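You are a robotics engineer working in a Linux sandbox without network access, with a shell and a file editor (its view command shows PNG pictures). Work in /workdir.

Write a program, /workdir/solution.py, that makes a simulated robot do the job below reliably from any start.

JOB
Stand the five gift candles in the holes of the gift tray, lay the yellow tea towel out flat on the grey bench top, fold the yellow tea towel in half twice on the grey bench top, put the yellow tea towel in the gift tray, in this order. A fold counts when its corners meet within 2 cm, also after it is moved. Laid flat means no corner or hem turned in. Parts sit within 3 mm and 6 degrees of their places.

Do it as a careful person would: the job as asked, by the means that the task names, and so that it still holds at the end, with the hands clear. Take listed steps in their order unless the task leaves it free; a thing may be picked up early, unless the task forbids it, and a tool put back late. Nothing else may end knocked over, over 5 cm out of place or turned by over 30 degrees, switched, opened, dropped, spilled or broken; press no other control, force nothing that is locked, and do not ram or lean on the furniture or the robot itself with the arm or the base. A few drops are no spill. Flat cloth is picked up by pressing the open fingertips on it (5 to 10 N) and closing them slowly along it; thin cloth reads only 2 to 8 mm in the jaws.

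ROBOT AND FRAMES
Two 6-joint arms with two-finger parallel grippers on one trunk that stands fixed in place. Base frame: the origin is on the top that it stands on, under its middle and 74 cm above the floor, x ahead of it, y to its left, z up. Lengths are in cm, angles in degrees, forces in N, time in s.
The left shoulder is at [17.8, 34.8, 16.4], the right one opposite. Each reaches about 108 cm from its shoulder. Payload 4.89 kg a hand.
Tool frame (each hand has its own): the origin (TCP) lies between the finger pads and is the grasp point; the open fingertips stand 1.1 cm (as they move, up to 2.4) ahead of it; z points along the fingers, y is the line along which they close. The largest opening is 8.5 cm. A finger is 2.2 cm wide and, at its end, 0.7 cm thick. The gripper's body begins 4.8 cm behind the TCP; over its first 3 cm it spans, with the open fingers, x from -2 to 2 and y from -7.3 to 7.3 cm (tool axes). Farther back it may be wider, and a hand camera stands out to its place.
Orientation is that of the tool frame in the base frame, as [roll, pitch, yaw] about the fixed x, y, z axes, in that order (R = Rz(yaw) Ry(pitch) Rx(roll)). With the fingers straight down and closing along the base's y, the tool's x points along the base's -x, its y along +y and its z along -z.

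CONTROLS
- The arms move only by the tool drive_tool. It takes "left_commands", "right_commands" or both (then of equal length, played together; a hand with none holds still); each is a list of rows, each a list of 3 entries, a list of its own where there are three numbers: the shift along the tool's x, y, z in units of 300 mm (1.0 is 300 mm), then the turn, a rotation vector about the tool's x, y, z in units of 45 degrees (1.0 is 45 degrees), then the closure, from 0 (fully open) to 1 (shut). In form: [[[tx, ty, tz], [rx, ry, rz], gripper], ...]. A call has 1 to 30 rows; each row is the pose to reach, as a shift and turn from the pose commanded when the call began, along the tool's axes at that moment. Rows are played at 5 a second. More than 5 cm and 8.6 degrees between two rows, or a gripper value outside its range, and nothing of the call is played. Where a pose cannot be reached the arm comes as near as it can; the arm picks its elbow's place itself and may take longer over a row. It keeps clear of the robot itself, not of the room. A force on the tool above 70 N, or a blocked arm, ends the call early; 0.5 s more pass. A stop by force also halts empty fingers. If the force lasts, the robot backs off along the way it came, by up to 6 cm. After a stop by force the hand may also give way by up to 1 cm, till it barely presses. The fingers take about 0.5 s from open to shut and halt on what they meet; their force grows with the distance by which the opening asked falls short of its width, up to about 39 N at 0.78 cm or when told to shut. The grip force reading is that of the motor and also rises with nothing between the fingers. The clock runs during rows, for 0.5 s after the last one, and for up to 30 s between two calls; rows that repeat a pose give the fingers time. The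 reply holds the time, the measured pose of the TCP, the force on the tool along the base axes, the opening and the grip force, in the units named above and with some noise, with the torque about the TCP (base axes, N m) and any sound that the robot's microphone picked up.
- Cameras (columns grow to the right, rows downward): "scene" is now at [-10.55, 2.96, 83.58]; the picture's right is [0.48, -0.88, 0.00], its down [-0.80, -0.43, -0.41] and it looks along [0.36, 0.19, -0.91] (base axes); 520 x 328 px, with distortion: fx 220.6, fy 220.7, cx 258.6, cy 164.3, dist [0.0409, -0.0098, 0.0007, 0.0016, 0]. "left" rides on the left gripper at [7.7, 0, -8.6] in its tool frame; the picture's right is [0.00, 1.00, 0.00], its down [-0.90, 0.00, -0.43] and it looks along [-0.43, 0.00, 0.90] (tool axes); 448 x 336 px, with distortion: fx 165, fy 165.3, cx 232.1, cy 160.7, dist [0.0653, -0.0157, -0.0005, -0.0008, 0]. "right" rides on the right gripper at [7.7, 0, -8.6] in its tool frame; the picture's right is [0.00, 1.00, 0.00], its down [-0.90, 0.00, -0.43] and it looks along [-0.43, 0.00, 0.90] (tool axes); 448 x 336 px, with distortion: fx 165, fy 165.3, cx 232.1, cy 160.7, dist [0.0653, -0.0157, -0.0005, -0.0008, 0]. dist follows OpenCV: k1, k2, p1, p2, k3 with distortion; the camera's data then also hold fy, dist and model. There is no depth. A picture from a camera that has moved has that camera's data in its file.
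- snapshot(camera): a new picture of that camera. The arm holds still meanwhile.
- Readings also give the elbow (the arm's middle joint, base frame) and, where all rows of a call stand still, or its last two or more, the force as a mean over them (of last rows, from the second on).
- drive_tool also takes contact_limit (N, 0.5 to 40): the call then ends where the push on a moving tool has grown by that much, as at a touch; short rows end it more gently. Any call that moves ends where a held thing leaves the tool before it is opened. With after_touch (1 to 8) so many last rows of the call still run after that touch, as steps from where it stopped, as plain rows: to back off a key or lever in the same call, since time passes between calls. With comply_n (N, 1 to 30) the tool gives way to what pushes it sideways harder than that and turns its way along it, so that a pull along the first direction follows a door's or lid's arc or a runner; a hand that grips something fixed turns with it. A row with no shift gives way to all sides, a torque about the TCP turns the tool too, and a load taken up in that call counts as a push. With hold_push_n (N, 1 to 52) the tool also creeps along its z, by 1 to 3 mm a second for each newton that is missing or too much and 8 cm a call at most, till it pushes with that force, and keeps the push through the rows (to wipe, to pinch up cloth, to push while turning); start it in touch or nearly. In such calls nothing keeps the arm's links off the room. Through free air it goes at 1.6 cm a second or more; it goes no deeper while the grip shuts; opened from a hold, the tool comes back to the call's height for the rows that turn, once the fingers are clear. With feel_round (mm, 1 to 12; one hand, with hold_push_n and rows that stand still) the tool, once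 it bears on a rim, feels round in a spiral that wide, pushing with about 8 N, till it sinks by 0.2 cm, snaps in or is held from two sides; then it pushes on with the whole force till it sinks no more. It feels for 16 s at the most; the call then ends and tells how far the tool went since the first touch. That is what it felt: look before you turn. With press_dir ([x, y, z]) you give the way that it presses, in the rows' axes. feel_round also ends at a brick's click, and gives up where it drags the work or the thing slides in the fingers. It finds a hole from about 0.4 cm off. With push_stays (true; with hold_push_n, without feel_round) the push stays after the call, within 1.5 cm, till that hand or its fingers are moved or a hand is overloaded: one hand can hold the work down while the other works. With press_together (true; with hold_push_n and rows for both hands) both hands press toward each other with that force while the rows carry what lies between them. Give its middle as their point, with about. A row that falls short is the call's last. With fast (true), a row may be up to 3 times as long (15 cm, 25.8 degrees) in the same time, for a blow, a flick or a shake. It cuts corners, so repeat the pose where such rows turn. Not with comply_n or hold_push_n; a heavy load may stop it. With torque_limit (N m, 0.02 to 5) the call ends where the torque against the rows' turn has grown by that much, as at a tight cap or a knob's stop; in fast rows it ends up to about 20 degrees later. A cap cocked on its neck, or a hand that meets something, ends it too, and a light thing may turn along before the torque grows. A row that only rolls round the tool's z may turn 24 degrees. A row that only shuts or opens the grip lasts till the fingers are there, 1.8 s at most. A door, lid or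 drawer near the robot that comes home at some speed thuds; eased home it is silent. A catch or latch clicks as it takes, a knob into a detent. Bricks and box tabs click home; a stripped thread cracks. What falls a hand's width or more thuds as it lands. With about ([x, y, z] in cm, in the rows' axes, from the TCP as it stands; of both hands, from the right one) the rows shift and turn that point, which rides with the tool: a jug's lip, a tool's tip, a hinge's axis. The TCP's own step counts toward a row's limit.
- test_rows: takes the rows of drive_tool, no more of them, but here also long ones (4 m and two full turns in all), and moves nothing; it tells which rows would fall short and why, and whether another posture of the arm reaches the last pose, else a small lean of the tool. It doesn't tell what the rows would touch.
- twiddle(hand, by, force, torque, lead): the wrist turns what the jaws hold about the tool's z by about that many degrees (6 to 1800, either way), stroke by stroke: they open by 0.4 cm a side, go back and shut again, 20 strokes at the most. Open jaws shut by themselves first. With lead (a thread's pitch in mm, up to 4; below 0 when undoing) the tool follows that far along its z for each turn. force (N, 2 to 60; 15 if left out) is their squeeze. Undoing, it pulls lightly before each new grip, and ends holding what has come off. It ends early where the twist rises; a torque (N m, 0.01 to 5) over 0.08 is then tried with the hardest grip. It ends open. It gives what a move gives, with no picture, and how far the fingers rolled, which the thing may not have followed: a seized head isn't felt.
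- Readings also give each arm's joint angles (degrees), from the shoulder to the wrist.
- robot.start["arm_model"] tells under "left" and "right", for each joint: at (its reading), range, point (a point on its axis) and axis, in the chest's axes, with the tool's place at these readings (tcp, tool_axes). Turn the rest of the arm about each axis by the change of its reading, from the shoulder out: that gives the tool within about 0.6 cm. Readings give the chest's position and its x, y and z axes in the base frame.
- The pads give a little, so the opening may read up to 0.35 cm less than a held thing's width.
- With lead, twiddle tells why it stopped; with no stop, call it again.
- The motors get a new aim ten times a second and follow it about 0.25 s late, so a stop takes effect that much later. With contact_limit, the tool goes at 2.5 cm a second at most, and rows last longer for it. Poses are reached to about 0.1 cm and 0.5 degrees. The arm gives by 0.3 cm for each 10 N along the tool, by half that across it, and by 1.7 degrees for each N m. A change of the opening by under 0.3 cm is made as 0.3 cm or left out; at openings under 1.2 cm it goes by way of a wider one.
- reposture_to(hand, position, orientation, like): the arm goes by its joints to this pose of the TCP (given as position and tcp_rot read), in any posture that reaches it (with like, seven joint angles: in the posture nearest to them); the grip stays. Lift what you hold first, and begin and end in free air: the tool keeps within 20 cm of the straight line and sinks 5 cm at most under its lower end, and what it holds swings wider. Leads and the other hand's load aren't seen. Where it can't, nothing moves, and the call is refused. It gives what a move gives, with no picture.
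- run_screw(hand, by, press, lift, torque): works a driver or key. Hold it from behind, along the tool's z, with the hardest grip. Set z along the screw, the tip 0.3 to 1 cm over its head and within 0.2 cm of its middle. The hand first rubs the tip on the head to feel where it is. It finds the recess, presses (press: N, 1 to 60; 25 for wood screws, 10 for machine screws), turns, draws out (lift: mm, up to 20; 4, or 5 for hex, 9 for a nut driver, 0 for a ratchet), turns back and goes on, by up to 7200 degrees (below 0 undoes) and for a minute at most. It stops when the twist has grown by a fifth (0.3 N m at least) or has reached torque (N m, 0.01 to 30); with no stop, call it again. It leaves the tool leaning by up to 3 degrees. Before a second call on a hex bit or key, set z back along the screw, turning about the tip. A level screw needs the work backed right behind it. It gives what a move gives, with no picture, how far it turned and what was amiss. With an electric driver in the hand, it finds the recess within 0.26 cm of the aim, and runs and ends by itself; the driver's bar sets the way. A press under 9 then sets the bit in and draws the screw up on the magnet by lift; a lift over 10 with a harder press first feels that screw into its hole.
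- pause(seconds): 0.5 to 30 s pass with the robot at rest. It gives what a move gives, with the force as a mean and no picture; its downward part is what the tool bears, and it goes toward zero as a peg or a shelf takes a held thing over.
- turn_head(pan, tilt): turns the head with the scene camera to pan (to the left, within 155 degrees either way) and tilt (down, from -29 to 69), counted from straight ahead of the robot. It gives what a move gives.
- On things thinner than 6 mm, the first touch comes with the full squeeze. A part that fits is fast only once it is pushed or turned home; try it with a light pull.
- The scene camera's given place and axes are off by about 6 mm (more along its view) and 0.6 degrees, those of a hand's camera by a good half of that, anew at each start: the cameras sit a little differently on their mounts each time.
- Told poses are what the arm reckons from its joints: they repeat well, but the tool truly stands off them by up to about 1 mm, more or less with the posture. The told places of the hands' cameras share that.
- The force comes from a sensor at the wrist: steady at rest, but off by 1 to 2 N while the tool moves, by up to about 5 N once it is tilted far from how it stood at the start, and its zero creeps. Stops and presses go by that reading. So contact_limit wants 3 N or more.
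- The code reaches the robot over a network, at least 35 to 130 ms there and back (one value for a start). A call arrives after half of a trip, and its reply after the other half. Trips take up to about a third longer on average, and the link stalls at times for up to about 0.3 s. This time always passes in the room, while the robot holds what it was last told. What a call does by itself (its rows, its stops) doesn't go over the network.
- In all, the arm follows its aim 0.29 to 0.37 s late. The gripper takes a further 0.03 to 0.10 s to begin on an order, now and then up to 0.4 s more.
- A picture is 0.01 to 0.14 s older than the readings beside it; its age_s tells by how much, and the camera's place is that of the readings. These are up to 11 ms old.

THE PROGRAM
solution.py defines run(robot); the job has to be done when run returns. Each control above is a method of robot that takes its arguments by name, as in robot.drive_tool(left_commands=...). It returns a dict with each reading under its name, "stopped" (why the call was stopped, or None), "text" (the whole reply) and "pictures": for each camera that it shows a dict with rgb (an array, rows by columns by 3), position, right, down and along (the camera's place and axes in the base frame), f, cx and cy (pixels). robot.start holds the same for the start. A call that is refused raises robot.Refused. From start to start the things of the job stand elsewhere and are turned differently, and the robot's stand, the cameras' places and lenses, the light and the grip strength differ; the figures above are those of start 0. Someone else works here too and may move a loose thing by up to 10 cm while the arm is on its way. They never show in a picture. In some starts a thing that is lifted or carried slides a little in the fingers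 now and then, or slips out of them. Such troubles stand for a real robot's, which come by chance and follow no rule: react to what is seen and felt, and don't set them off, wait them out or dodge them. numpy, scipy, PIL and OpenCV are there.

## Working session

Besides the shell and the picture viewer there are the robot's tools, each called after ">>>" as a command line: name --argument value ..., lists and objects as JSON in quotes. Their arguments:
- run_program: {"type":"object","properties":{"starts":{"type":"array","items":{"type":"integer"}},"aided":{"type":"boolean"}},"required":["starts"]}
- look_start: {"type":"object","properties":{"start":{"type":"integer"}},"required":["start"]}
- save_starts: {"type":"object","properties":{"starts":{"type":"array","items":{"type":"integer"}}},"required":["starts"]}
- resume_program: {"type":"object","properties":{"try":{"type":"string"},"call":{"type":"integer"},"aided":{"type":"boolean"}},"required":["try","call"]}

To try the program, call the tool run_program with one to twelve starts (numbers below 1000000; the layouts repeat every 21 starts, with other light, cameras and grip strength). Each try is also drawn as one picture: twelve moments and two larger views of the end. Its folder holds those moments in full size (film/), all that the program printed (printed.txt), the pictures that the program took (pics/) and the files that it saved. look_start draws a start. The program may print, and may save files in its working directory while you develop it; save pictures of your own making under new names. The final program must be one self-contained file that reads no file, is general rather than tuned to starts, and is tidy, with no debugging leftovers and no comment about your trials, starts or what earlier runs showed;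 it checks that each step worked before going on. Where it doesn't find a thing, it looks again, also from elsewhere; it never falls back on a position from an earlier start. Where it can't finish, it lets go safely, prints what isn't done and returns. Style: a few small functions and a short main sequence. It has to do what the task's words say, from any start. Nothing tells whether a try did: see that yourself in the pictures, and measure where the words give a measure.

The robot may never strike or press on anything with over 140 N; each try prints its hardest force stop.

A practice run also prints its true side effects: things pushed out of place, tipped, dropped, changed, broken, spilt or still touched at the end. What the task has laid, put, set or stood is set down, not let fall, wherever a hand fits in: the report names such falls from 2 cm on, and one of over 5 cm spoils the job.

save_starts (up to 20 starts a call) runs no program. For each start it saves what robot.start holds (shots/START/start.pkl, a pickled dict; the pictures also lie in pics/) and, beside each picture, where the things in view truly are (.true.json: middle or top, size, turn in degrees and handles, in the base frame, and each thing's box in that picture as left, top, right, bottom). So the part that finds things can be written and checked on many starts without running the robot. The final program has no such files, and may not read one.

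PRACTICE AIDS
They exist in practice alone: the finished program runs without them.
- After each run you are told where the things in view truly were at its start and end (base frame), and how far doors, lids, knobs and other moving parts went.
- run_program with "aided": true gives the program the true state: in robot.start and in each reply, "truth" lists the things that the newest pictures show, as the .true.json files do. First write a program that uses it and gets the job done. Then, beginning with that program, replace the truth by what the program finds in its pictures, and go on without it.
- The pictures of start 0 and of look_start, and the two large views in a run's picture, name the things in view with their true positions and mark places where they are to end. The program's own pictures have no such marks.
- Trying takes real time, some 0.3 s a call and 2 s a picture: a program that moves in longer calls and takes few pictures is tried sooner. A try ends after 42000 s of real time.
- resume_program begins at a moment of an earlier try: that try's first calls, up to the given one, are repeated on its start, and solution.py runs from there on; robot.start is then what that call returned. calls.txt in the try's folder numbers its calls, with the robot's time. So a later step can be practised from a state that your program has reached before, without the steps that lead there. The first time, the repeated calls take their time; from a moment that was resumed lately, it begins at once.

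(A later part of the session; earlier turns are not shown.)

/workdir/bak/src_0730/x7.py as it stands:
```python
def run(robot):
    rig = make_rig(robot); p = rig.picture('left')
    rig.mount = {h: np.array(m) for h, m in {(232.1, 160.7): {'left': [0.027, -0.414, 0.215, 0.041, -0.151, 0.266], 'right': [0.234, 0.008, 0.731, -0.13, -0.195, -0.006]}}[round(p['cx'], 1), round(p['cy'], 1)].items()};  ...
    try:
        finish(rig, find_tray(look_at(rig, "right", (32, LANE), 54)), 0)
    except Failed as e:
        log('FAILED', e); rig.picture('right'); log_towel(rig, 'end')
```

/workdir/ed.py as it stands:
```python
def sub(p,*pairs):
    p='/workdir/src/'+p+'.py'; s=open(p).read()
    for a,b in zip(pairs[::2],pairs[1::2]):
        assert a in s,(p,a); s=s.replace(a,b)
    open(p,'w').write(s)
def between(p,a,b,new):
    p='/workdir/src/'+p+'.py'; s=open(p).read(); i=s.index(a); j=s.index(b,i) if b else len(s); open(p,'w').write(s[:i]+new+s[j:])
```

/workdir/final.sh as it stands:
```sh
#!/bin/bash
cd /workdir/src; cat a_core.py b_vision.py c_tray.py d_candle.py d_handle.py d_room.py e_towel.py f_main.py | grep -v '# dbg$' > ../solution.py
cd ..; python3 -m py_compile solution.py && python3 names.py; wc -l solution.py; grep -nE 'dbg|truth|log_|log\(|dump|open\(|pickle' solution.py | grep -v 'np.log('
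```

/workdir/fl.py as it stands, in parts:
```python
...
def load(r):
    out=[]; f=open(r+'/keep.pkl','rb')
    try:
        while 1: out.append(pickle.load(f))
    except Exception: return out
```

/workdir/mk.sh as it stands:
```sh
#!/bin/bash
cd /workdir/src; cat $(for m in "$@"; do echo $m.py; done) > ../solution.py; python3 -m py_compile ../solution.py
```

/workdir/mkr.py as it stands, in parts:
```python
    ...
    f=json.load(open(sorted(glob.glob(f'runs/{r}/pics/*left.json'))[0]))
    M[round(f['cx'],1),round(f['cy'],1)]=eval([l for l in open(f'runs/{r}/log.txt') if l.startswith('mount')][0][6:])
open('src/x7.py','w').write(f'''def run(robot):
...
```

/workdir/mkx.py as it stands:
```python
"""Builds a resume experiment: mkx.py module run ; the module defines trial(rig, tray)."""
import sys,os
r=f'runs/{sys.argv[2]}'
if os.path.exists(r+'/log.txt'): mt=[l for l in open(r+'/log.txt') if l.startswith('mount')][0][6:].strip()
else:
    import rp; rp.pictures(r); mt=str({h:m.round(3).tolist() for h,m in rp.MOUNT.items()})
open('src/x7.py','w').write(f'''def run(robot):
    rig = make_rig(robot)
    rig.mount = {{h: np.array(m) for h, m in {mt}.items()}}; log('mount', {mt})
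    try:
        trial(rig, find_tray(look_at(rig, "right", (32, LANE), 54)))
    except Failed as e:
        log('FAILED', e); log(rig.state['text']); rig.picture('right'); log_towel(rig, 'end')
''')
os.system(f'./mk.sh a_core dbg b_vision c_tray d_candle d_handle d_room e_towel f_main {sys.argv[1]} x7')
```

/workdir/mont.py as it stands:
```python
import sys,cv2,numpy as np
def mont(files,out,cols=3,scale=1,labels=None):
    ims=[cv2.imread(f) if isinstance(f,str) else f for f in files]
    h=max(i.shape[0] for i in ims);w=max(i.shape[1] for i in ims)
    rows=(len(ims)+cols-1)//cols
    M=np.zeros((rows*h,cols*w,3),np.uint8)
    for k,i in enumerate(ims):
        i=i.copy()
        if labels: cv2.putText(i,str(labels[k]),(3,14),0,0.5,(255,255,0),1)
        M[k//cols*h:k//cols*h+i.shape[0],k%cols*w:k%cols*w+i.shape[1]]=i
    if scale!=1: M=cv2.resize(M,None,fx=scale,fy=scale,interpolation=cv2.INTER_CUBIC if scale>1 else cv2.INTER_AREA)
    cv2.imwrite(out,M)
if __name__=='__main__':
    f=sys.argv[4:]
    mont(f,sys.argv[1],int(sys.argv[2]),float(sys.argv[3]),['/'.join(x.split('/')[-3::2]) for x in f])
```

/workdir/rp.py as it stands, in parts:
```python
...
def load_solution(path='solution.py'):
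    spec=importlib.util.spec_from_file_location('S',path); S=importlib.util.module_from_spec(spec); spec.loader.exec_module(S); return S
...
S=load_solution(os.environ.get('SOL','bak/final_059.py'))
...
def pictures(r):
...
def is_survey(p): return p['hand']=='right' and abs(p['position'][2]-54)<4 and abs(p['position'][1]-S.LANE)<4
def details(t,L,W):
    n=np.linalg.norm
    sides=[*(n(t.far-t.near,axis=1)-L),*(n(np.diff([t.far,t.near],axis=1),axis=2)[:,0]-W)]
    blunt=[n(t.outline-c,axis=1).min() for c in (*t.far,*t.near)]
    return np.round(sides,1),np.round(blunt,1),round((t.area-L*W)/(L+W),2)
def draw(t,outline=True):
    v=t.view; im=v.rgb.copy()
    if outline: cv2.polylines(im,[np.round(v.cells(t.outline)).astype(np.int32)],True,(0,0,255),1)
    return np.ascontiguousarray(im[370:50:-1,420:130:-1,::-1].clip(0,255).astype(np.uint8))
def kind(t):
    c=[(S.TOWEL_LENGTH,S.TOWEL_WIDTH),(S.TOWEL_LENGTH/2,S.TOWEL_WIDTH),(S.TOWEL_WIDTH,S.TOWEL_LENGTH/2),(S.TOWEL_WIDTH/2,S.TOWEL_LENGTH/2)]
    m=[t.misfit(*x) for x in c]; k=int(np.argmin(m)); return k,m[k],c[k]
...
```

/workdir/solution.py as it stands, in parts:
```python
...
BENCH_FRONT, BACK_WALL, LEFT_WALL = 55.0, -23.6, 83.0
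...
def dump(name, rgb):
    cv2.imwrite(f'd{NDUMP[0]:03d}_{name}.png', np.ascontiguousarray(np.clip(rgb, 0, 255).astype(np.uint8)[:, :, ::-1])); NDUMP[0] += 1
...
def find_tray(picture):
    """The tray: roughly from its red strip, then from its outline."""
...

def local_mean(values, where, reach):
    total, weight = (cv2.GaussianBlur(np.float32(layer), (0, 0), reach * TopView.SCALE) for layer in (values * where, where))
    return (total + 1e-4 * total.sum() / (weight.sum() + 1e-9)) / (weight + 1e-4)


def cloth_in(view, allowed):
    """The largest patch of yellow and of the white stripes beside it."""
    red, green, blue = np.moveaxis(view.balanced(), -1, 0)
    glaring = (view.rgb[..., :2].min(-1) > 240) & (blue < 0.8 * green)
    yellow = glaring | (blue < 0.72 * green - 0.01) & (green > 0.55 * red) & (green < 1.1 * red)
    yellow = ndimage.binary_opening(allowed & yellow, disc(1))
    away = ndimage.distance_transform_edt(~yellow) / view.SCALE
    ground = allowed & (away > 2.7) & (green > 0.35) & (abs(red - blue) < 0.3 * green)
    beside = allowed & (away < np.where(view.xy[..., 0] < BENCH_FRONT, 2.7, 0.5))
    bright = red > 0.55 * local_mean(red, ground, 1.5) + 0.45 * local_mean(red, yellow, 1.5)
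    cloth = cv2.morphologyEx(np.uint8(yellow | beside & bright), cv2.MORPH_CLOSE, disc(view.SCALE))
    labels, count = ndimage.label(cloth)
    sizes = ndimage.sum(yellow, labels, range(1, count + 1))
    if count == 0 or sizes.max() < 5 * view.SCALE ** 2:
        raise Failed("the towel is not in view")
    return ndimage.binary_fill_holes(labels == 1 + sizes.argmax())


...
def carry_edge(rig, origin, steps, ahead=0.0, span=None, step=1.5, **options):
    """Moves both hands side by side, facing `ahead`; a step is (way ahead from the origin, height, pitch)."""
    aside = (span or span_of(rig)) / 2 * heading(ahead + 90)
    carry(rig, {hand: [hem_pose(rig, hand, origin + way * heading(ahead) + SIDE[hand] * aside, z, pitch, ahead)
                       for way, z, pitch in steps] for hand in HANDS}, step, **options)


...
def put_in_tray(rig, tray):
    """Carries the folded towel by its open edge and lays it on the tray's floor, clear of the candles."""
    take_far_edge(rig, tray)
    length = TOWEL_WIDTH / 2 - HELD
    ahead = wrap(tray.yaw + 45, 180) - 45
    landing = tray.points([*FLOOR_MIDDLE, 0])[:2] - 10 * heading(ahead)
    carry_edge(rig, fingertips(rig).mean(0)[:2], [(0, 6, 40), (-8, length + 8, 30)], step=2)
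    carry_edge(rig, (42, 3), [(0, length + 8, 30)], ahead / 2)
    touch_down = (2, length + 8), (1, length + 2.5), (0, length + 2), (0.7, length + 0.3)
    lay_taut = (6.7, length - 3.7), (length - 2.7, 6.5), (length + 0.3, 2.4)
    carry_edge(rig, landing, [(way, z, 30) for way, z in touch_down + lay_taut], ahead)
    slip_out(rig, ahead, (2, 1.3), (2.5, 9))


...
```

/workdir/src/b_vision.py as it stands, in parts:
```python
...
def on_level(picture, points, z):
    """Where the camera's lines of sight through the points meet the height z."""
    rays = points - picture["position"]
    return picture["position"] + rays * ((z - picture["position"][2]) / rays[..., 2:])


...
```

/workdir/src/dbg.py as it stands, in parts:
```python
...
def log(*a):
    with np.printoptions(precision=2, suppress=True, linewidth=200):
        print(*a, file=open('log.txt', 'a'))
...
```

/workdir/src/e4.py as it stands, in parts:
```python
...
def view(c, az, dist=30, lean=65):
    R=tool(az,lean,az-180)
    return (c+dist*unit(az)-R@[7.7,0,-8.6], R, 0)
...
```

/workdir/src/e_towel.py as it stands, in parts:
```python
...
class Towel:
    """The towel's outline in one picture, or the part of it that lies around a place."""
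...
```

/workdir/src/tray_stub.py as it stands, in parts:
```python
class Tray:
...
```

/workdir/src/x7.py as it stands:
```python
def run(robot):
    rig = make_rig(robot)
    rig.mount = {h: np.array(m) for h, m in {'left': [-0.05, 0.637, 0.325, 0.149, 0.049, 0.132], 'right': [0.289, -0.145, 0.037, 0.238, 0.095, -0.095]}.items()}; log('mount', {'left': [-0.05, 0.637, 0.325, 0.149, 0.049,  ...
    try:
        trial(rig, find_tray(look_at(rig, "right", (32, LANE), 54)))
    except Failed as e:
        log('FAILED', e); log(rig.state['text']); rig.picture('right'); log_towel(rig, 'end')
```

```bash
cd /workdir && grep -v '^   \. ' runs/062_start211/log.txt | tail -14 | cut -c1-300; tail -22 runs/062_start211/log.txt | grep '^   \. ' | cut -c1-120
```

```text
  area 441 [57.66  0.16] [ 57.56 -24.8 ] [40.23  0.44] [ 39.94 -24.74]
# low call 17 t 1034.7 real 63 [[57.0, -24.8, 0.6], [56.6, -24.3, 1.5], [57.2, -24.4, 1.4], [56.5, -24.9, 0.6]] 0.25 1.9
# shut call 20 t 1040.1 real 88 [[56.6, -24.7, 1.9], [56.4, -24.2, 2.2], [57.0, -24.3, 2.4], [56.2, -24.9, 1.8]] 0.25 2.8
widths [0.45, 0.45]
# carry call 23 t 1047.3 real 131 [[33.8, -6.3, 24.5], [34.0, -5.6, 24.6], [34.2, -6.0, 25.0], [33.5, -6.2, 24.2]] 0.07 25.1
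depth [] [1.1 1.  1.6 0.7]
# carry call 26 t 1058.1 real 195 [[24.5, 16.1, 3.3], [25.2, 16.4, 3.4], [25.2, 16.1, 3.8], [24.4, 16.3, 3.0]] 0.24 3.8
depth [] [1.1 1.  1.5 0.7]
# slip_out call 28 t 1059.8 real 204 [[24.7, 16.3, 3.8], [25.4, 17.1, 4.1], [25.3, 16.8, 4.6], [24.7, 16.5, 3.7]] 0.24 4.6
# slip_out call 30 t 1061.4 real 210 [[24.5, 14.3, 0.6], [25.1, 15.3, 1.7], [25.0, 14.4, 1.7], [24.4, 14.8, 0.8]] 0.25 2.2
# slip_out call 32 t 1063.6 real 212 [[24.5, 14.3, 0.6], [25.1, 15.3, 1.7], [25.0, 14.4, 1.7], [24.4, 14.8, 0.8]] 0.25 2.2
  contrast 0.7
STAGE fold 35 [0.5 0.9 1.2 1.2 1.2 1.6] 2.2 [36.4, 22.8, 0.9]
excess [-0.35  0.55] [ -8.51 -12.94] [ 8.44 12.15]
   . 24 t=1054.2 left [  46.85   31.39   18.72    0.12  -29.7  -179.57] F [0.1, -0.5, -0.1] w 0.45 16.5
   . 24 t=1054.2 right [ 26.96  31.22  18.79   0.08 -30.     0.55] F [0.4, -0.1, -0.1] w 0.45 14.8
   . 25 t=1058.1 left [  46.87   15.75    4.41    0.12  -29.7  -179.57] F [0.0, -0.1, 0.2] w 0.45 16.4
   . 25 t=1058.1 right [ 27.04  15.63   4.56   0.17 -29.9    0.53] F [0.1, 1.6, 4.3] w 0.45 14.7
   . 27 t=1059.8 left [  46.96   17.08    5.11    0.3   -29.9  -179.63] F [-0.5, -1.4, -0.5] w 3.0 0.1
   . 27 t=1059.8 right [ 27.04  16.91   5.13   0.44 -29.6    0.45] F [0.3, -0.8, -0.7] w 3.05 0.1
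   . 29 t=1061.4 left [  46.78   15.07    6.4     0.3   -29.9  -179.63] F [-0.2, -0.8, -0.9] w 3.0 0.0
   . 29 t=1061.4 right [ 27.02  14.97   6.52   0.05 -30.2    0.1 ] F [0.1, 0.1, -0.2] w 3.05 0.1
   . 31 t=1063.6 left [  46.94   14.66   14.11    0.02  -29.4  -179.55] F [-0.1, -0.8, -0.2] w 3.0 0.1
   . 31 t=1063.6 right [ 27.04  14.53  14.21   0.04 -29.8    0.68] F [0.3, -0.4, -0.9] w 3.05 0.1
   . 33 t=1070.5 left [46.05 25.99 21.97  0.    0.   -0.2 ] F [-0.2, 0.6, -0.7] w 3.0 0.2
   . 33 t=1070.5 right [ 45.85 -52.14  21.89   0.2   -0.2   -0.  ] F [0.3, 0.0, -0.3] w 3.05 0.1
   . 34 t=1073.0 left [48.93 20.   33.   25.   -0.1  -0.02] F [0.6, 0.6, 0.0] w 8.48 0.0
```

```bash
cd /workdir && PYTHONPATH=/workdir python3 - <<'EOF'
from ed import *
sub('e_towel','''    touch_down = (2, length + 8), (1, length + 2.5), (0, length + 2), (0.7, length + 0.3)
    lay_taut = (6.7, length - 3.7), (length - 2.7, 6.5), (length + 0.3, 2.4)
    carry_edge(rig, landing, [(way, z, 30) for way, z in touch_down + lay_taut], ahead)
''','''    touch_down = (2, length + 8, 45), (1, length + 2.2, 45), (0, length + 1.7, 45), (0.7, length, 45)
    lay_taut = (6.7, length - 3.7, 38), (length - 2.7, 6.5, 30), (length + 0.3, 2.4, 26)
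    carry_edge(rig, landing, touch_down + lay_taut, ahead)
''')
EOF
python3 mkx.py y3 059_start211; grep -n "lay_taut" solution.py
```

```text
1359:    lay_taut = (6.7, length - 3.7, 38), (length - 2.7, 6.5, 30), (length + 0.3, 2.4, 26)
1360:    carry_edge(rig, landing, touch_down + lay_taut, ahead)
```

>>> resume_program --try "059_start211" --call 384 --aided true

```text
start 211: the program ran to its end; ended at 1073 s after 35 calls; force stops 0; side effects: none; picture: runs/063_start211/film.png
truly, at the start (base frame, cm): gift tray middle [35.3, 21.2, 1.5], turned -86.0 degrees; gift candle middle [49.9, 48.5, 3.5], turned 97.0 degrees; gift candle middle [43.1, 47.7, 3.5], turned 97.0 degrees; gift candle middle [36.4, 46.8, 3.5], turned 97.0 degrees; gift candle middle [29.6, 46.0, 3.5], turned 97.0 degrees; gift candle middle [23.9, 46.5, 3.5], turned 119.0 degrees; yellow tea towel middle [39.0, -8.9, 2.1], its own corners [[28.8, -15.9, 0.1], [33.8, -7.3, 0.1], [34.6, -0.3, 0.9], [53.5, -11.9, 0.1]], 24% lying open; grey bench top top [15.7, -10.4, 0.0], turned -90.0 degrees; gift tray top [35.1, 24.1, 0.5], turned -86.0 degrees; green t-shirt middle [15.7, 69.3, 3.6], its own corners (two of the hem, then the upper outer ends) [[23.6, 69.0, 0.3], [16.1, 67.1, 0.2], [13.8, 79.3, 0.1], [21.6, 62.2, 0.3]], the middle of its top edge [6.3, 74.6, 0.2], 18% lying open; candle board middle [36.4, 46.8, 0.5], turned 97.0 degrees
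truly, at the end (base frame, cm): gift tray middle [37.0, 20.0, 1.5], turned -90.0 degrees; gift candle middle [37.0, 8.4, 3.1], turned -27.0 degrees; gift candle middle [43.2, 8.4, 3.1], turned -15.0 degrees; gift candle middle [30.8, 8.4, 3.1], turned -15.0 degrees; gift candle middle [24.6, 8.5, 3.1], turned 106.0 degrees; gift candle middle [49.4, 8.5, 3.1], turned -104.0 degrees; yellow tea towel middle [36.6, 23.0, 0.9], its own corners [[24.6, 14.6, 0.6], [25.2, 15.4, 1.6], [25.1, 14.6, 1.6], [24.5, 15.1, 0.7]], 27% lying open; grey bench top top [15.7, -10.4, 0.0], turned -90.0 degrees; gift tray top [37.0, 22.9, 0.5], turned -90.0 degrees; tealight pack middle [49.2, -46.8, 1.0], turned 93.0 degrees; birthday candle pack middle [41.4, -46.8, 0.9], turned 93.0 degrees; green mailer right inner wall middle [39.5, -58.6, 0.2], turned to 0.0 degrees (shut 90.0, open 0.0); green mailer right wall top middle [39.5, -62.1, 0.2], turned to 0.0 degrees (shut 90.0, open 0.0); matchbox middle [33.8, -46.8, 0.8], turned 93.0 degrees; green mailer right front ear middle [48.6, -66.7, 0.2], turned to -0.0 degrees (shut 90.0, open 0.0); green mailer right outer wall middle [39.5, -65.7, 0.2], turned to -0.0 degrees (shut 90.0, open 0.0)
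truly, parts that move: green mailer right inner wall turns from 90 (shut) to 0 (open) degrees: 0 at the start, 0 to 0 on the way, 0 at the end; green mailer right wall top turns from 90 (shut) to 0 (open) degrees: 0 at the start, 0 to 0 on the way, 0 at the end; green mailer right outer wall turns from 90 (shut) to 0 (open) degrees: -0 at the start, -0 to -0 on the way, -0 at the end; green mailer right back ear turns from 90 (shut) to 0 (open) degrees: 0 at the start, 0 to 0 on the way, 0 at the end; green mailer right lid wing turns from 90 (shut) to 0 (open) degrees: 0 at the start, 0 to 0 on the way, 0 at the end; green mailer right front ear turns from 90 (shut) to 0 (open) degrees: -0 at the start, -0 to -0 on the way, -0 at the end
```

```bash
cd /workdir && tail -26 runs/063_start211/log.txt | cut -c1-170
```

```text
   . 21 t=1043.3 right [ 48.76 -21.96  25.63  29.9   -0.3   89.63] F [-0.1, 0.3, -1.6] w 0.45 14.4
   . 22 t=1047.1 left [  49.77    9.03   25.76   21.21  -21.08 -135.03] F [0.2, -0.5, -0.1] w 0.45 14.7
   . 22 t=1047.1 right [ 35.89  -4.78  25.82  21.55 -21.3   45.53] F [0.3, -0.4, -1.0] w 0.45 14.7
# carry call 23 t 1047.1 real 116 [[33.6, -6.3, 24.5], [33.9, -5.6, 24.5], [34.0, -6.0, 25.0], [33.3, -6.2, 24.2]] 0.07 25.0
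depth [] [1.  0.8 1.4 0.6]
   . 24 t=1054.0 left [  46.69   30.87   18.17    0.23  -44.8  -179.56] F [-0.6, -0.9, -0.5] w 0.45 14.4
   . 24 t=1054.0 right [ 27.15  30.69  18.08   0.08 -44.9    0.38] F [0.4, 0.2, -0.5] w 0.45 13.5
   . 25 t=1057.9 left [  46.85   15.96    4.48    0.09  -26.   -179.58] F [0.1, -0.5, 0.4] w 0.45 15.0
   . 25 t=1057.9 right [ 27.29  15.71   4.54  -0.   -26.     0.45] F [0.1, 0.2, 1.8] w 0.48 14.3
# carry call 26 t 1057.9 real 169 [[24.6, 16.1, 3.1], [25.4, 16.5, 3.3], [25.1, 16.2, 3.7], [24.4, 16.3, 2.8]] 0.25 3.7
depth [] [0.9 0.9 1.4 0.6]
   . 27 t=1059.5 left [  46.82   17.32    5.09   -0.    -26.   -179.55] F [-0.4, -0.8, -0.7] w 3.05 0.0
   . 27 t=1059.5 right [ 27.27  17.11   5.1    0.04 -25.9    0.55] F [-0.1, -0.4, -0.7] w 3.05 0.1
# slip_out call 28 t 1059.5 real 175 [[24.8, 16.4, 3.6], [25.4, 17.1, 4.0], [25.3, 16.8, 4.4], [24.7, 16.5, 3.5]] 0.25 4.4
   . 29 t=1061.2 left [  46.8    15.36    6.37    0.42  -26.1  -179.77] F [-0.3, -0.4, -0.5] w 3.05 0.0
   . 29 t=1061.2 right [ 27.37  15.09   6.42   0.14 -25.9    0.08] F [0.4, -0.5, -0.3] w 3.05 0.1
# slip_out call 30 t 1061.2 real 182 [[24.6, 14.6, 0.6], [25.2, 15.4, 1.6], [25.1, 14.6, 1.6], [24.5, 15.1, 0.7]] 0.27 2.3
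   . 31 t=1063.4 left [  46.93   14.91   14.08    0.32  -26.1  -179.75] F [0.0, -0.6, -0.5] w 3.05 0.0
   . 31 t=1063.4 right [ 27.25  14.63  14.08   0.27 -26.     0.6 ] F [0.6, -0.3, -0.4] w 3.05 0.0
# slip_out call 32 t 1063.4 real 183 [[24.6, 14.6, 0.6], [25.2, 15.4, 1.6], [25.1, 14.6, 1.6], [24.5, 15.1, 0.7]] 0.27 2.3
   . 33 t=1070.0 left [46.   25.94 21.92 -0.1   0.3   0.1 ] F [-0.5, 0.2, -0.4] w 3.05 0.0
   . 33 t=1070.0 right [ 45.89 -52.12  21.84   0.3   -0.2   -0.  ] F [0.0, 0.5, -0.3] w 3.05 0.0
   . 34 t=1073.0 left [48.87 19.98 32.98 24.9  -0.06  0.08] F [0.6, 0.7, 0.3] w 8.51 0.0
  contrast 0.71
STAGE fold 35 [0.5 0.8 1.1 1.2 1.2 1.4] 2.3 [36.6, 23.0, 0.9]
excess [-0.23  0.65] [ -8.55 -12.95] [ 8.38 12.34]
```

```bash
cd /workdir && PYTHONPATH=/workdir python3 - <<'EOF'
from ed import *
sub('e_towel','''    bright = red > 0.55 * local_mean(red, ground, 1.5) + 0.45 * local_mean(red, yellow, 1.5)
''','''    bright = red > 0.55 * local_mean(red, ground, 1.5) + 0.45 * local_mean(red, yellow, 1.5)
    bright &= (red > 1.1 * local_mean(red, ground, 1.5)) | (blue > 1.1 * local_mean(blue, ground, 1.5))    # red may be clipped
''')
EOF
./final.sh; cp solution.py v/new.py
cat > cache.py <<'EOF'
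import sys,glob,pickle,os
from rp import *
from multiprocessing import Pool
def one(r):
    f='v/cache_'+r[5:]+'.pkl'
    if os.path.exists(f): return
    out=[]
    for p in pictures(r):
        if is_survey(p):
            try: t=S.find_tray(p)
            except S.Failed: continue
            out.append((p,t.middle,t.yaw))
    pickle.dump(out,open(f,'wb'))
if __name__=='__main__': Pool(2).map(one,sorted(sum((glob.glob('runs/'+a) for a in sys.argv[1:]),[])),1)
EOF
time python3 cache.py '059*' '058*' '044*'; ls v/cache* | wc -l
```

```text
undefined set()
unused set()
1322 solution.py
24multiprocessing.pool.RemoteTraceback: 
"""
Traceback (most recent call last):
  File "/workdir/cache.py", line 8, in one
    for p in pictures(r):
             ~~~~~~~~^^^
  File "/workdir/rp.py", line 18, in pictures
    tray=S.find_tray(out[0]); tray,mount=S.fit_holes(tray,out[:7],range(5),mounts=2)
                     ~~~^^^
IndexError: list index out of range
"""

The above exception was the direct cause of the following exception:

Traceback (most recent call last):
  File "/workdir/cache.py", line 14, in <module>
    if __name__=='__main__': Pool(2).map(one,sorted(sum((glob.glob('runs/'+a) for a in sys.argv[1:]),[])),1)
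                             ~~~~~~~~~~~^^^^^^^^^^^^^^^^^^^^^^^^^^^^^^^^^^^^^^^^^^^^^^^^^^^^^^^^^^^^^^^^^^^^
IndexError: list index out of range

real	1m44.133s
user	2m56.877s
sys	0m4.572s
```

```bash
cd /workdir && cat > cmp.py <<'EOF'
import sys,glob,pickle
from rp import *
from multiprocessing import Pool
N=load_solution('v/new.py')
def one(f):
    out=[]
    for p,m,y in pickle.load(open(f,'rb'))[2:]:
        try: a,b=(M.Towel(p,M.Tray(m,y)) for M in (S,N))
        except Exception as e: continue
        ka,kb=kind(a),kind(b)
        if min(ka[1],kb[1])<3: out.append((f[8:-4],p['call'],ka[0],ka[1],kb[0],kb[1],draw(b) if abs(ka[1]-kb[1])>0.3 else None))
    return out
if __name__=='__main__':
    R=sum(Pool(2).map(one,sorted(glob.glob('v/cache_'+sys.argv[1]+'.pkl')),1),[]); pickle.dump(R,open('v/cmp.pkl','wb'))
    print(len(R),'pictures')
    for r in sorted({x[0] for x in R}):
        d=[x for x in R if x[0]==r and x[6] is not None]
        if d: print(r,sum(x[0]==r for x in R),' '.join(f"{x[1]}:{x[3]:.1f}>{x[5]:.1f}" for x in d))
EOF
time python3 cmp.py '*'
```

```text
366 pictures
058_start130 14 359:0.9>0.5
058_start138 21 467:1.7>1.2 473:1.4>0.5
059_start200 11 306:0.7>1.4
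059_start206 51 340:2.7>2.2 349:2.3>1.2 355:2.6>1.4 419:2.3>1.4 428:2.4>0.9 434:2.3>1.1 456:2.9>2.0 462:2.8>2.0 465:3.0>1.8 496:2.5>1.4 522:2.3>1.6 563:2.5>1.1 572:2.5>1.3 578:2.5>0.9 612:2.7>1.1 618:2.7>1.1 641:2.7>0.6 647:2.7>0.5 721:2.5>1.0 730:2.3>1.3 736:2.5>1.5 762:2.3>1.0 768:2.3>1.1 860:2.5>1.2 866:2.5>1.2 1104:2.4>0.6
real	2m12.454s
user	4m12.393s
sys	0m1.089s
```

```bash
cd /workdir && cat > sh2.py <<'EOF'
import sys,pickle
from rp import *
N=load_solution('v/new.py'); ims=[];ls=[]
for a in sys.argv[3:]:
    r,cs=a.split(':'); C={p['call']:(p,m,y) for p,m,y in pickle.load(open(glob.glob(f'v/cache_*{r}.pkl')[0],'rb'))}
    for c in map(int,cs.split(',')):
        p,m,y=C[c]; t=N.Towel(p,N.Tray(m,y)); k=kind(t); print(r,c,*details(t,*k[2])); ims.append(draw(t)); ls.append(f'{r}:{c} {k[1]:.1f}')
mont(ims,'v/a.png',int(sys.argv[1]),float(sys.argv[2]),ls)
EOF
python3 sh2.py 4 1.4 206:340,355,419,496,736,475,531 200:306
```

```text
206 340 [ 0.3 -0.9  0.1  2.2] [0.4 0.2 0.5 1.9] 0.19
206 355 [0.3 0.4 1.4 0.3] [0.1 0.1 0.4 1.2] 0.19
206 419 [ 0.1 -0.7 -0.3  1.3] [0.3 0.6 0.2 1.4] 0.32
206 496 [0.1 0.1 1.4 0.7] [0.3 0.1 0.3 1.2] 0.25
206 736 [0.3 0.4 1.2 0.6] [0.5 0.  1.  1.5] 0.31
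206 475 [-1.7  0.8 -0.6  0.7] [0.2 0.6 0.3 1.8] -0.24
206 531 [ 0.1 -0.2  0.3  2.4] [0.3 0.2 0.4 2.1] 0.35
200 306 [ 0.1 -0.5 -0.5 -0.7] [0.3 1.4 0.2 0.7] -0.11
```

View /workdir/v/a.png

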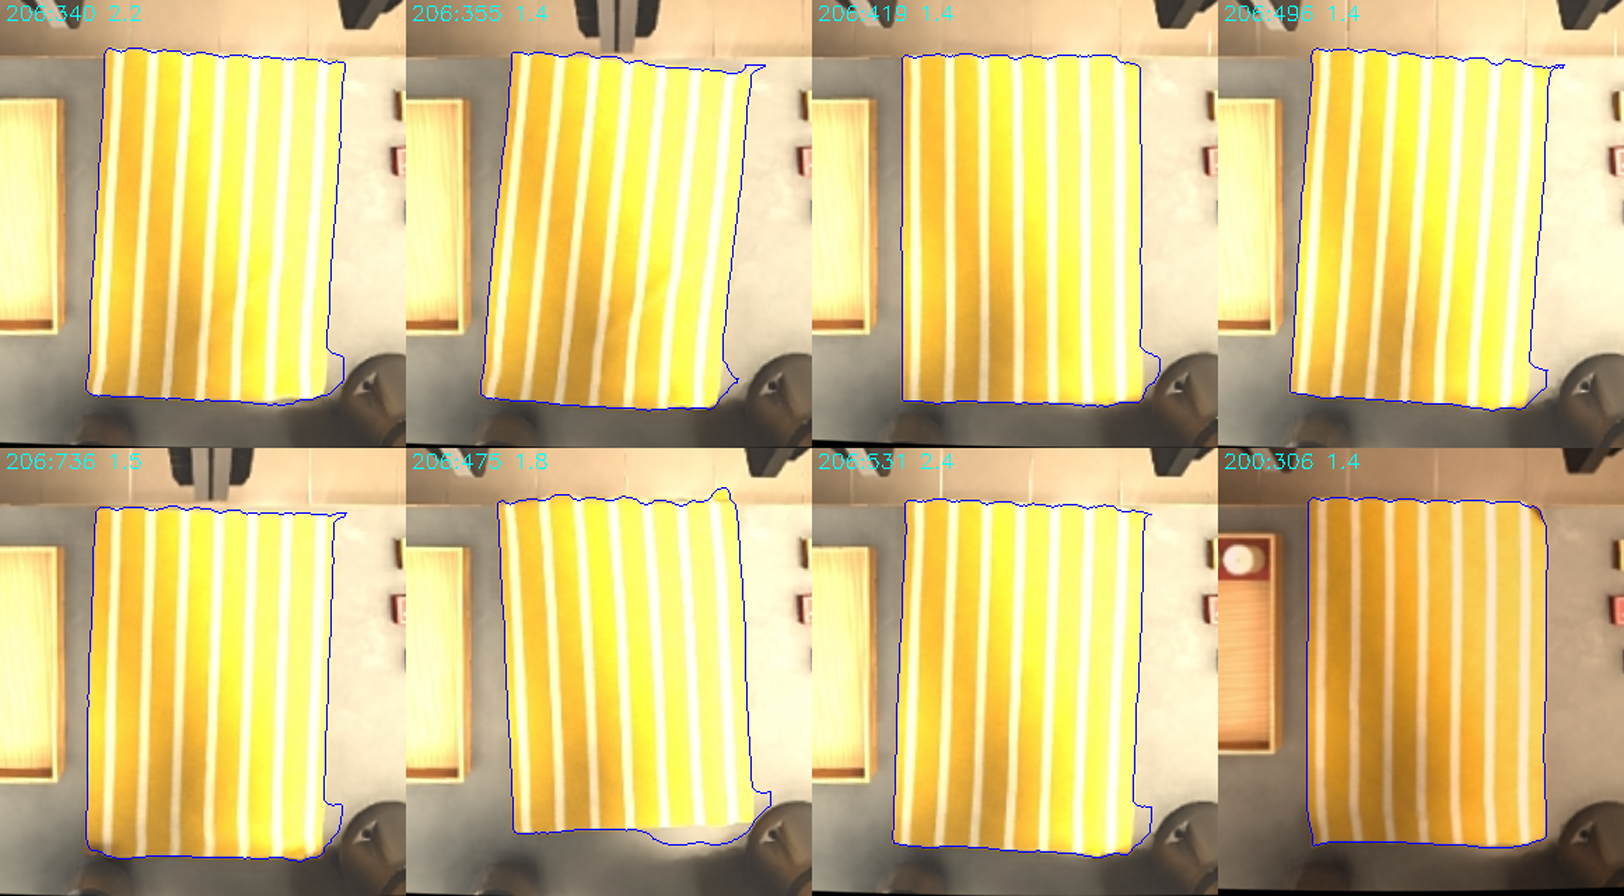

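```bash
cd /workdir && PYTHONPATH=/workdir python3 - <<'EOF'
from ed import *
sub('e_towel','''    ground = allowed & (away > 2.7) & (green > 0.35) & (abs(red - blue) < 0.3 * green)
    beside = allowed & (away < np.where(view.xy[..., 0] < BENCH_FRONT, 2.7, 0.5))
    bright = red > 0.55 * local_mean(red, ground, 1.5) + 0.45 * local_mean(red, yellow, 1.5)
    bright &= (red > 1.1 * local_mean(red, ground, 1.5)) | (blue > 1.1 * local_mean(blue, ground, 1.5))    # red may be clipped
''','''    on_bench = view.xy[..., 0] < BENCH_FRONT
    ground = allowed & on_bench & (away > 2.7) & (green > 0.35) & (abs(red - blue) < 0.3 * green)
    beside = allowed & (away < np.where(on_bench, 2.7, 0.5))
    bright = red > 0.55 * local_mean(red, ground) + 0.45 * local_mean(red, yellow)
    # Where red is overexposed, only the other colours tell white from grey.
    bright &= (green > 0.93 * local_mean(green, yellow)) & (blue > 1.08 * local_mean(blue, ground))
''','def local_mean(values, where, reach):','def local_mean(values, where, reach=1.5):')
EOF
./final.sh; cp solution.py v/new.py; python3 cmp.py '*'; python3 sh2.py 4 1.2 206:340,355,419,496,736,475,531,1092
```

```text
undefined set()
unused set()
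1324 solution.py
366 pictures
058_start127 17 403:1.0>1.3 448:2.1>2.4
058_start130 14 233:0.9>0.5 278:1.4>0.7 359:0.9>0.5
058_start133 11 292:0.7>1.0
058_start135 15 257:1.8>1.4 265:1.1>0.7
058_start138 21 467:1.7>0.4 473:1.4>0.4 476:1.3>0.4 484:2.5>0.5 532:2.0>0.4 540:0.7>1.1 556:1.0>0.5 584:1.1>0.4 609:0.7>1.2
058_start143 11 404:0.7>1.1
058_start144 11 342:0.7>1.3 350:0.7>1.0 356:0.7>1.0 359:0.7>1.0
058_start146 15 414:1.0>1.5 422:0.7>1.5 428:0.7>1.3 431:0.6>1.3
059_start200 11 306:0.7>1.3
059_start202 13 346:0.7>0.4
059_start206 51 331:1.4>1.1 340:2.7>1.3 349:2.3>1.6 355:2.6>1.6 369:2.1>1.3 378:2.3>1.4 384:1.5>1.1 396:2.0>1.3 419:2.3>0.7 428:2.4>0.8 434:2.3>0.9 456:2.9>2.0 462:2.8>2.0 465:3.0>1.8 487:2.5>0.5 496:2.5>0.4 505:2.4>1.7 513:2.5>1.7 522:2.3>1.0 531:2.6>0.5 563:2.5>0.6 572:2.5>0.6 578:2.5>0.6 612:2.7>0.9 618:2.7>0.9 641:2.7>0.7 647:2.7>0.6 721:2.5>0.7 730:2.3>0.9 736:2.5>0.9 762:2.3>0.7 768:2.3>0.7 851:2.1>1.2 860:2.5>0.8 866:2.5>0.8 1036:1.8>1.0 1104:2.4>1.0
059_start209 12 270:1.1>1.5
059_start210 11 333:1.0>0.5
059_start211 55 310:0.4>0.8 542:1.4>2.3 548:1.6>2.2 679:1.3>1.0
206 340 [ 0.3 -1.3  0.1 -0.2] [0.4 0.2 0.7 0.9] -0.04
206 355 [ 0.3 -1.4  1.6 -0.4] [0.3 0.9 0.6 0.6] -0.0
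206 419 [ 0.1 -0.7 -0.3  0.1] [0.3 0.6 0.4 0.4] 0.16
206 496 [ 0.1 -0.3 -0.2 -0.3] [0.3 0.4 0.4 0.4] 0.12
206 736 [ 0.1  0.3 -0.1 -0.4] [0.5 0.4 0.9 0.8] 0.07
206 475 [-1.9 -1.  -0.8 -0. ] [0.2 0.4 0.4 0.4] -0.67
206 531 [-0.1 -0.1 -0.1 -0.1] [0.3 0.3 0.5 0.4] 0.17
206 1092 [ 0.2  0.3 -0.1  0.7] [0.3 0.4 0.3 0.1] 0.39
```

View /workdir/v/a.png

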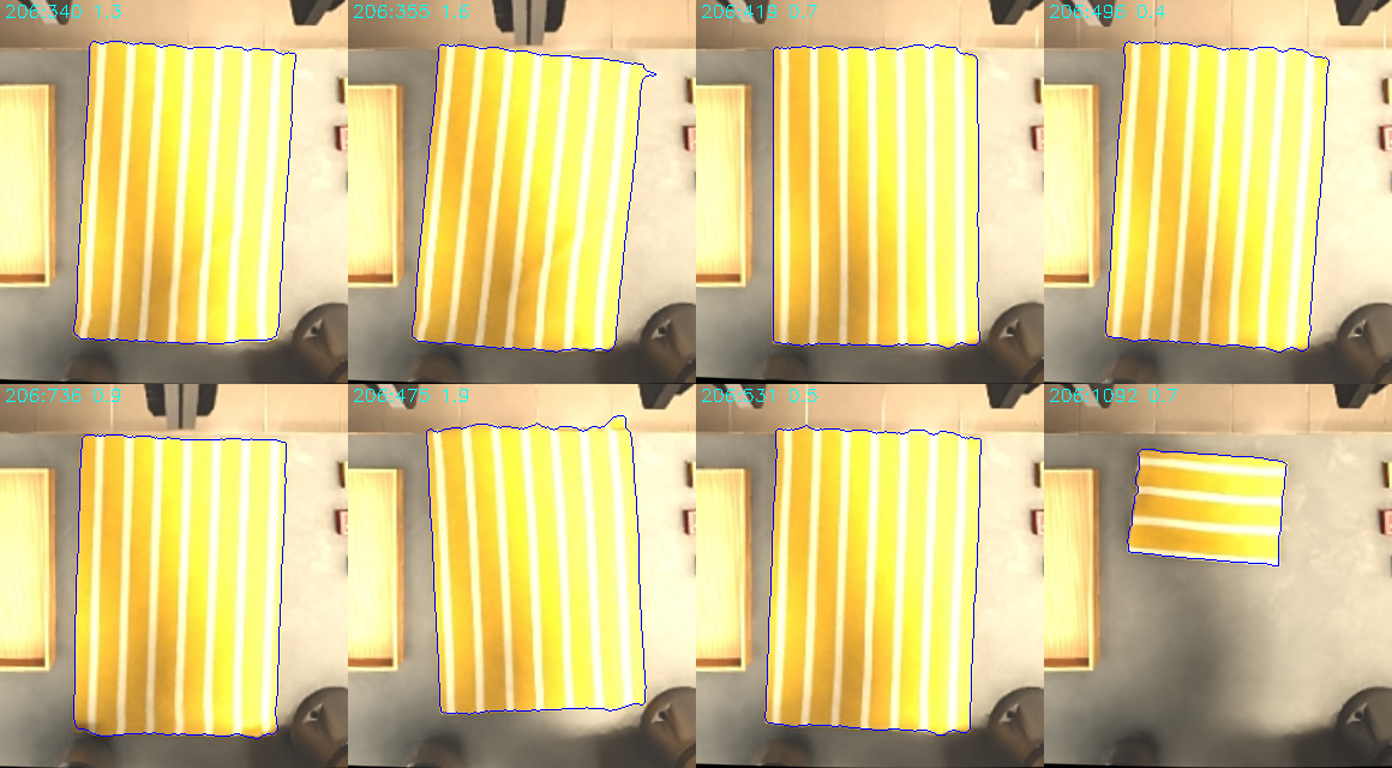

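```bash
cd /workdir && python3 sh2.py 4 1.2 144:356 146:428 133:292 143:404 138:540,609 209:270 127:403; for a in 144:356 146:428 133:292 143:404 138:540 138:609 127:403; do grep -h "^# survey call ${a#*:} " runs/058_start${a%:*}/log.txt | cut -c1-170; done
```

```text
144 356 [ 0.1 -0.1 -0.7  0.3] [0.4 1.  0.6 0.6] -0.2
146 428 [-0.3  0.3 -1.3  0.1] [0.4 0.4 0.4 0.6] 0.0
133 292 [ 0.5  0.1 -0.3 -0.5] [0.3 0.6 1.  0.2] 0.07
143 404 [-0.3 -1.1 -0.5 -0.1] [0.4 0.2 0.3 0.5] -0.41
138 540 [-0.1 -1.1 -0.1 -0.3] [0.2 0.3 0.4 0.3] -0.41
138 609 [ 0.1 -0.5 -0.1 -0.1] [0.3 1.2 0.4 0.3] -0.16
209 270 [-0.3 -1.5 -0.7  0.1] [0.3 0.3 0.6 0.2] -0.38
127 403 [-0.1 -0.3 -0.3 -0.1] [0.6 0.3 1.3 0.6] -0.05
# survey call 356 t 846.5 real 1713 [[55.5, 1.4, 0.1], [55.0, -32.4, 0.1], [5.7, -32.9, 0.1], [6.0, 1.4, 0.5]] 0.98 0.9
# survey call 428 t 1000.9 real 2085 [[5.9, 1.8, 0.1], [5.7, -32.8, 0.1], [55.4, -32.7, 0.1], [55.1, 1.1, 1.3]] 0.99 1.3
# survey call 292 t 691.9 real 1257 [[57.3, 1.8, 0.0], [57.3, -32.3, -0.1], [7.9, -33.2, 0.5], [7.7, 0.6, 0.1]] 1.0 1.7
# survey call 404 t 904.0 real 1727 [[8.1, 0.7, 0.8], [8.7, -33.5, 0.3], [57.3, -33.7, 0.5], [57.5, -0.3, 0.1]] 0.98 1.3
# survey call 540 t 1270.2 real 2116 [[6.8, 3.6, 0.1], [6.1, -30.6, 0.1], [54.5, -33.4, 0.8], [56.0, 1.1, 0.4]] 0.99 1.2
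# survey call 609 t 1426.2 real 2321 [[56.3, 1.8, 0.1], [57.3, -32.8, 0.0], [7.6, -33.6, 0.1], [6.8, 0.8, 0.1]] 1.0 0.7
# survey call 403 t 973.5 real 1851 [[57.6, 1.6, -0.6], [57.7, -32.5, 0.4], [8.2, -33.4, 0.1], [8.4, 0.1, 0.1]] 1.0 1.1
```

View /workdir/v/a.png

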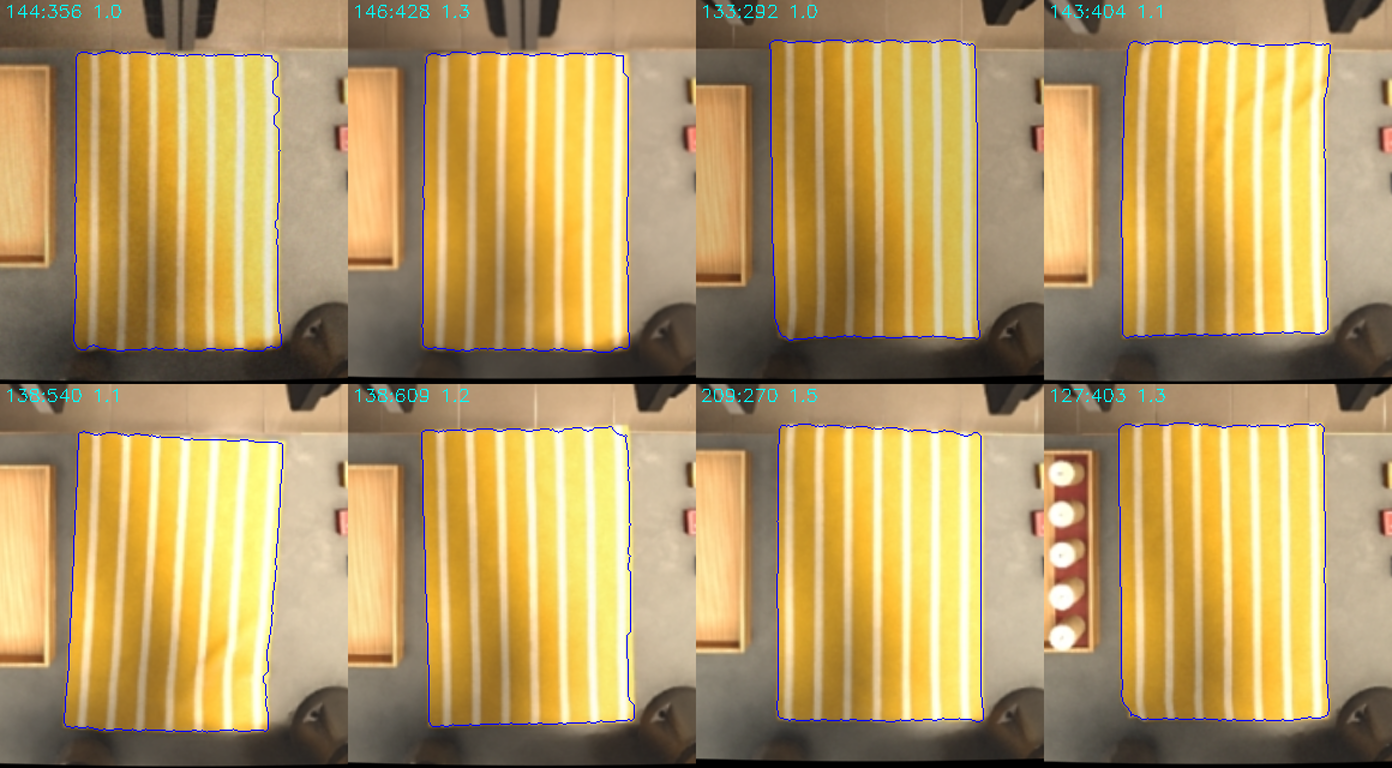

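```bash
cd /workdir && cat > var.py <<'EOF'
import sys,glob,pickle,re,types
from rp import *
from multiprocessing import Pool
src=open('v/new.py').read()
line="    bright &= (green > 0.93 * local_mean(green, yellow)) & (blue > 1.08 * local_mean(blue, ground))\n"
assert line in src
V={'none':'', 
 'A':"    bright &= (red > 1.1 * local_mean(red, ground)) | (abs(blue / local_mean(blue, ground) - 1) > 0.1)\n    bright &= green > 0.9 * local_mean(green, yellow)\n",
 'B':"    bright &= (view.rgb[..., 0] < 215) | (green > 0.92 * local_mean(green, yellow)) & (abs(blue / local_mean(blue, ground) - 1) > 0.1)\n",
 'C':"    bright &= (local_mean(view.rgb[..., 0], yellow) < 245) | (green > 0.9 * local_mean(green, yellow)) & (abs(blue / local_mean(blue, ground) - 1) > 0.1)\n",
 'D':"    bright &= (local_mean(view.rgb[..., 0], yellow) < 245) | (green > 0.9 * local_mean(green, yellow)) & ((red > 1.15 * local_mean(red, ground)) | (abs(blue / local_mean(blue, ground) - 1) > 0.1))\n"}
M={}
for k,v in V.items():
    M[k]=types.ModuleType(k); exec(src.replace(line,v),M[k].__dict__)
M['old']=S
use={(x[0],x[1]) for x in pickle.load(open('v/cmp.pkl','rb')) if x[0].startswith('058') or x[0].endswith('206')}
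def one(f):
    out=[]; r=f[8:-4]; T={}
    if r.startswith('058'):
        for l in open(f'runs/{r}/log.txt'):
            k=re.match(r'# survey call (\d+) .*?(\[\[.*\]\])',l)
            if k: T[int(k[1])]=np.array(eval(k[2]))
    for p,m,y in pickle.load(open(f,'rb')):
        if (r,p['call']) not in use: continue
        row={}
        for k,mod in M.items():
            t=mod.Towel(p,mod.Tray(m,y)); kd=kind(t); e=np.nan
            if p['call'] in T and kd[0]==0:
                c=S.on_level(p,T[p['call']],0.2)[:,:2]; e=np.linalg.norm(np.r_[t.far,t.near][:,None]-c,axis=-1).min(1).max()
            row[k]=(kd[0],kd[1],e)
        out.append((r,p['call'],row))
    return out
if __name__=='__main__':
    R=sum(Pool(2).map(one,sorted(glob.glob('v/cache_058*.pkl')+glob.glob('v/cache_*206.pkl')),1),[]); pickle.dump(R,open('v/var.pkl','wb'))
    for k in M:
        e=np.array([x[2][k][2] for x in R]); e=e[~np.isnan(e)]
        m=np.array([x[2][k][1] for x in R if x[0].startswith('058') and x[2][k][0]==0]); f=np.array([x[2][k][1] for x in R if x[0].startswith('058') and x[2][k][0]>0]); g=np.array([x[2][k][1] for x in R if x[0].endswith('206')])
        print(k,'corner err mean %.2f p90 %.2f max %.2f'%(e.mean(),np.quantile(e,.9),e.max()),'| flat<1: %d/%d'%((m<1).sum(),len(m)),'| folded mean %.2f'%f.mean(),'| 206 <1: %d/%d'%((g<1).sum(),len(g)))
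EOF
time python3 var.py
```

```text
none corner err mean 0.71 p90 1.39 max 2.66 | flat<1: 55/82 | folded mean 0.84 | 206 <1: 4/51
A corner err mean 0.55 p90 0.91 max 2.52 | flat<1: 61/82 | folded mean 0.75 | 206 <1: 24/51
B corner err mean 0.67 p90 1.15 max 2.66 | flat<1: 58/82 | folded mean 0.82 | 206 <1: 11/51
C corner err mean 0.65 p90 1.13 max 2.66 | flat<1: 59/82 | folded mean 0.82 | 206 <1: 14/51
D corner err mean 0.65 p90 1.13 max 2.66 | flat<1: 60/82 | folded mean 0.82 | 206 <1: 14/51
old corner err mean 0.68 p90 1.21 max 2.66 | flat<1: 55/82 | folded mean 0.78 | 206 <1: 5/51
real	2m14.721s
user	4m15.506s
sys	0m0.901s
```

```bash
cd /workdir && python3 - <<'EOF'
s=open('var.py').read()
a=s.index("V={"); b=s.index("M={}")
s=s[:a]+'''V={f'{r} {b} {g}':f"    bright &= (red > {r} * local_mean(red, ground)) | (abs(blue / local_mean(blue, ground) - 1) > {b})\\n    bright &= green > {g} * local_mean(green, yellow)\\n" for r,b,g in ((1.1,.1,.85),(1.1,.1,.93),(1.1,.1,.96),(1.15,.13,.9),(1.15,.13,.93),(1.2,.1,.93))}
'''+s[b:].replace("M['old']=S\n","")
open('var2.py','w').write(s)
EOF
python3 var2.py
```

```text
1.1 0.1 0.85 corner err mean 0.55 p90 1.03 max 2.33 | flat<1: 61/82 | folded mean 0.81 | 206 <1: 23/51
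1.1 0.1 0.93 corner err mean 0.55 p90 0.86 max 2.32 | flat<1: 60/82 | folded mean 0.74 | 206 <1: 24/51
1.1 0.1 0.96 corner err mean 0.57 p90 0.86 max 2.32 | flat<1: 60/82 | folded mean 0.74 | 206 <1: 26/51
1.15 0.13 0.9 corner err mean 0.54 p90 0.89 max 2.52 | flat<1: 62/82 | folded mean 0.74 | 206 <1: 24/51
1.15 0.13 0.93 corner err mean 0.55 p90 0.86 max 2.32 | flat<1: 60/82 | folded mean 0.73 | 206 <1: 25/51
1.2 0.1 0.93 corner err mean 0.55 p90 0.86 max 2.32 | flat<1: 59/82 | folded mean 0.73 | 206 <1: 25/51
```

```bash
cd /workdir && python3 - <<'EOF'
import re
L=[l.split() for l in open('runs/059_start201/calls.txt')]
print(' '.join(f"{l[0]}{'S' if l[-1]=='snapshot' else ''}" for l in L[:300]))
EOF
```

```text
1 2 3S 4 5S 6 7S 8 9S 10 11 12S 13 14S 15 16S 17 18 19S 20 21 22 23 24 25 26 27 28S 29 30 31S 32 33S 34 35S 36 37S 38 39S 40 41S 42 43S 44 45S 46 47 48 49 50 51 52 53 54 55S 56 57S 58 59S 60 61S 62 63S 64 65S 66 67S 68 69S 70 71 72 73 74 75 76 77 78 79S 80 81S 82 83S 84 85S 86 87S 88 89S 90 91S 92 93S 94 95 96 97 98 99 100 101 102 103 104 105S 106 107S 108 109S 110 111S 112 113S 114 115S 116 117S 118 119S 120 121 122 123 124 125S 126 127S 128 129S 130 131S 132 133S 134 135S 136 137S 138 139S 140 141 142 143 144 145 146 147 148 149 150S 151 152S 153 154S 155 156S 157 158S 159 160S 161 162S 163 164S 165 166 167 168 169 170S 171 172S 173 174S 175 176S 177 178S 179 180S 181 182S 183 184S 185 186 187 188 189 190S 191 192S 193 194S 195 196S 197 198S 199 200S 201 202S 203 204S 205 206 207 208 209 210 211 212 213 214S 215 216S 217 218S 219 220S 221 222S 223 224S 225 226S 227 228S 229 230 231 232 233 234 235 236 237 238 239 240S 241 242S 243 244S 245 246 247S 248 249 250 251 252 253 254 255 256S 257 258 259S 260 261 262 263 264 265 266 267 268 269 270 271 272 273 274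 275 276 277 278 279 280 281 282 283 284 285S 286 287 288 289 290 291 292 293 294 295 296 297 298 299 300
```

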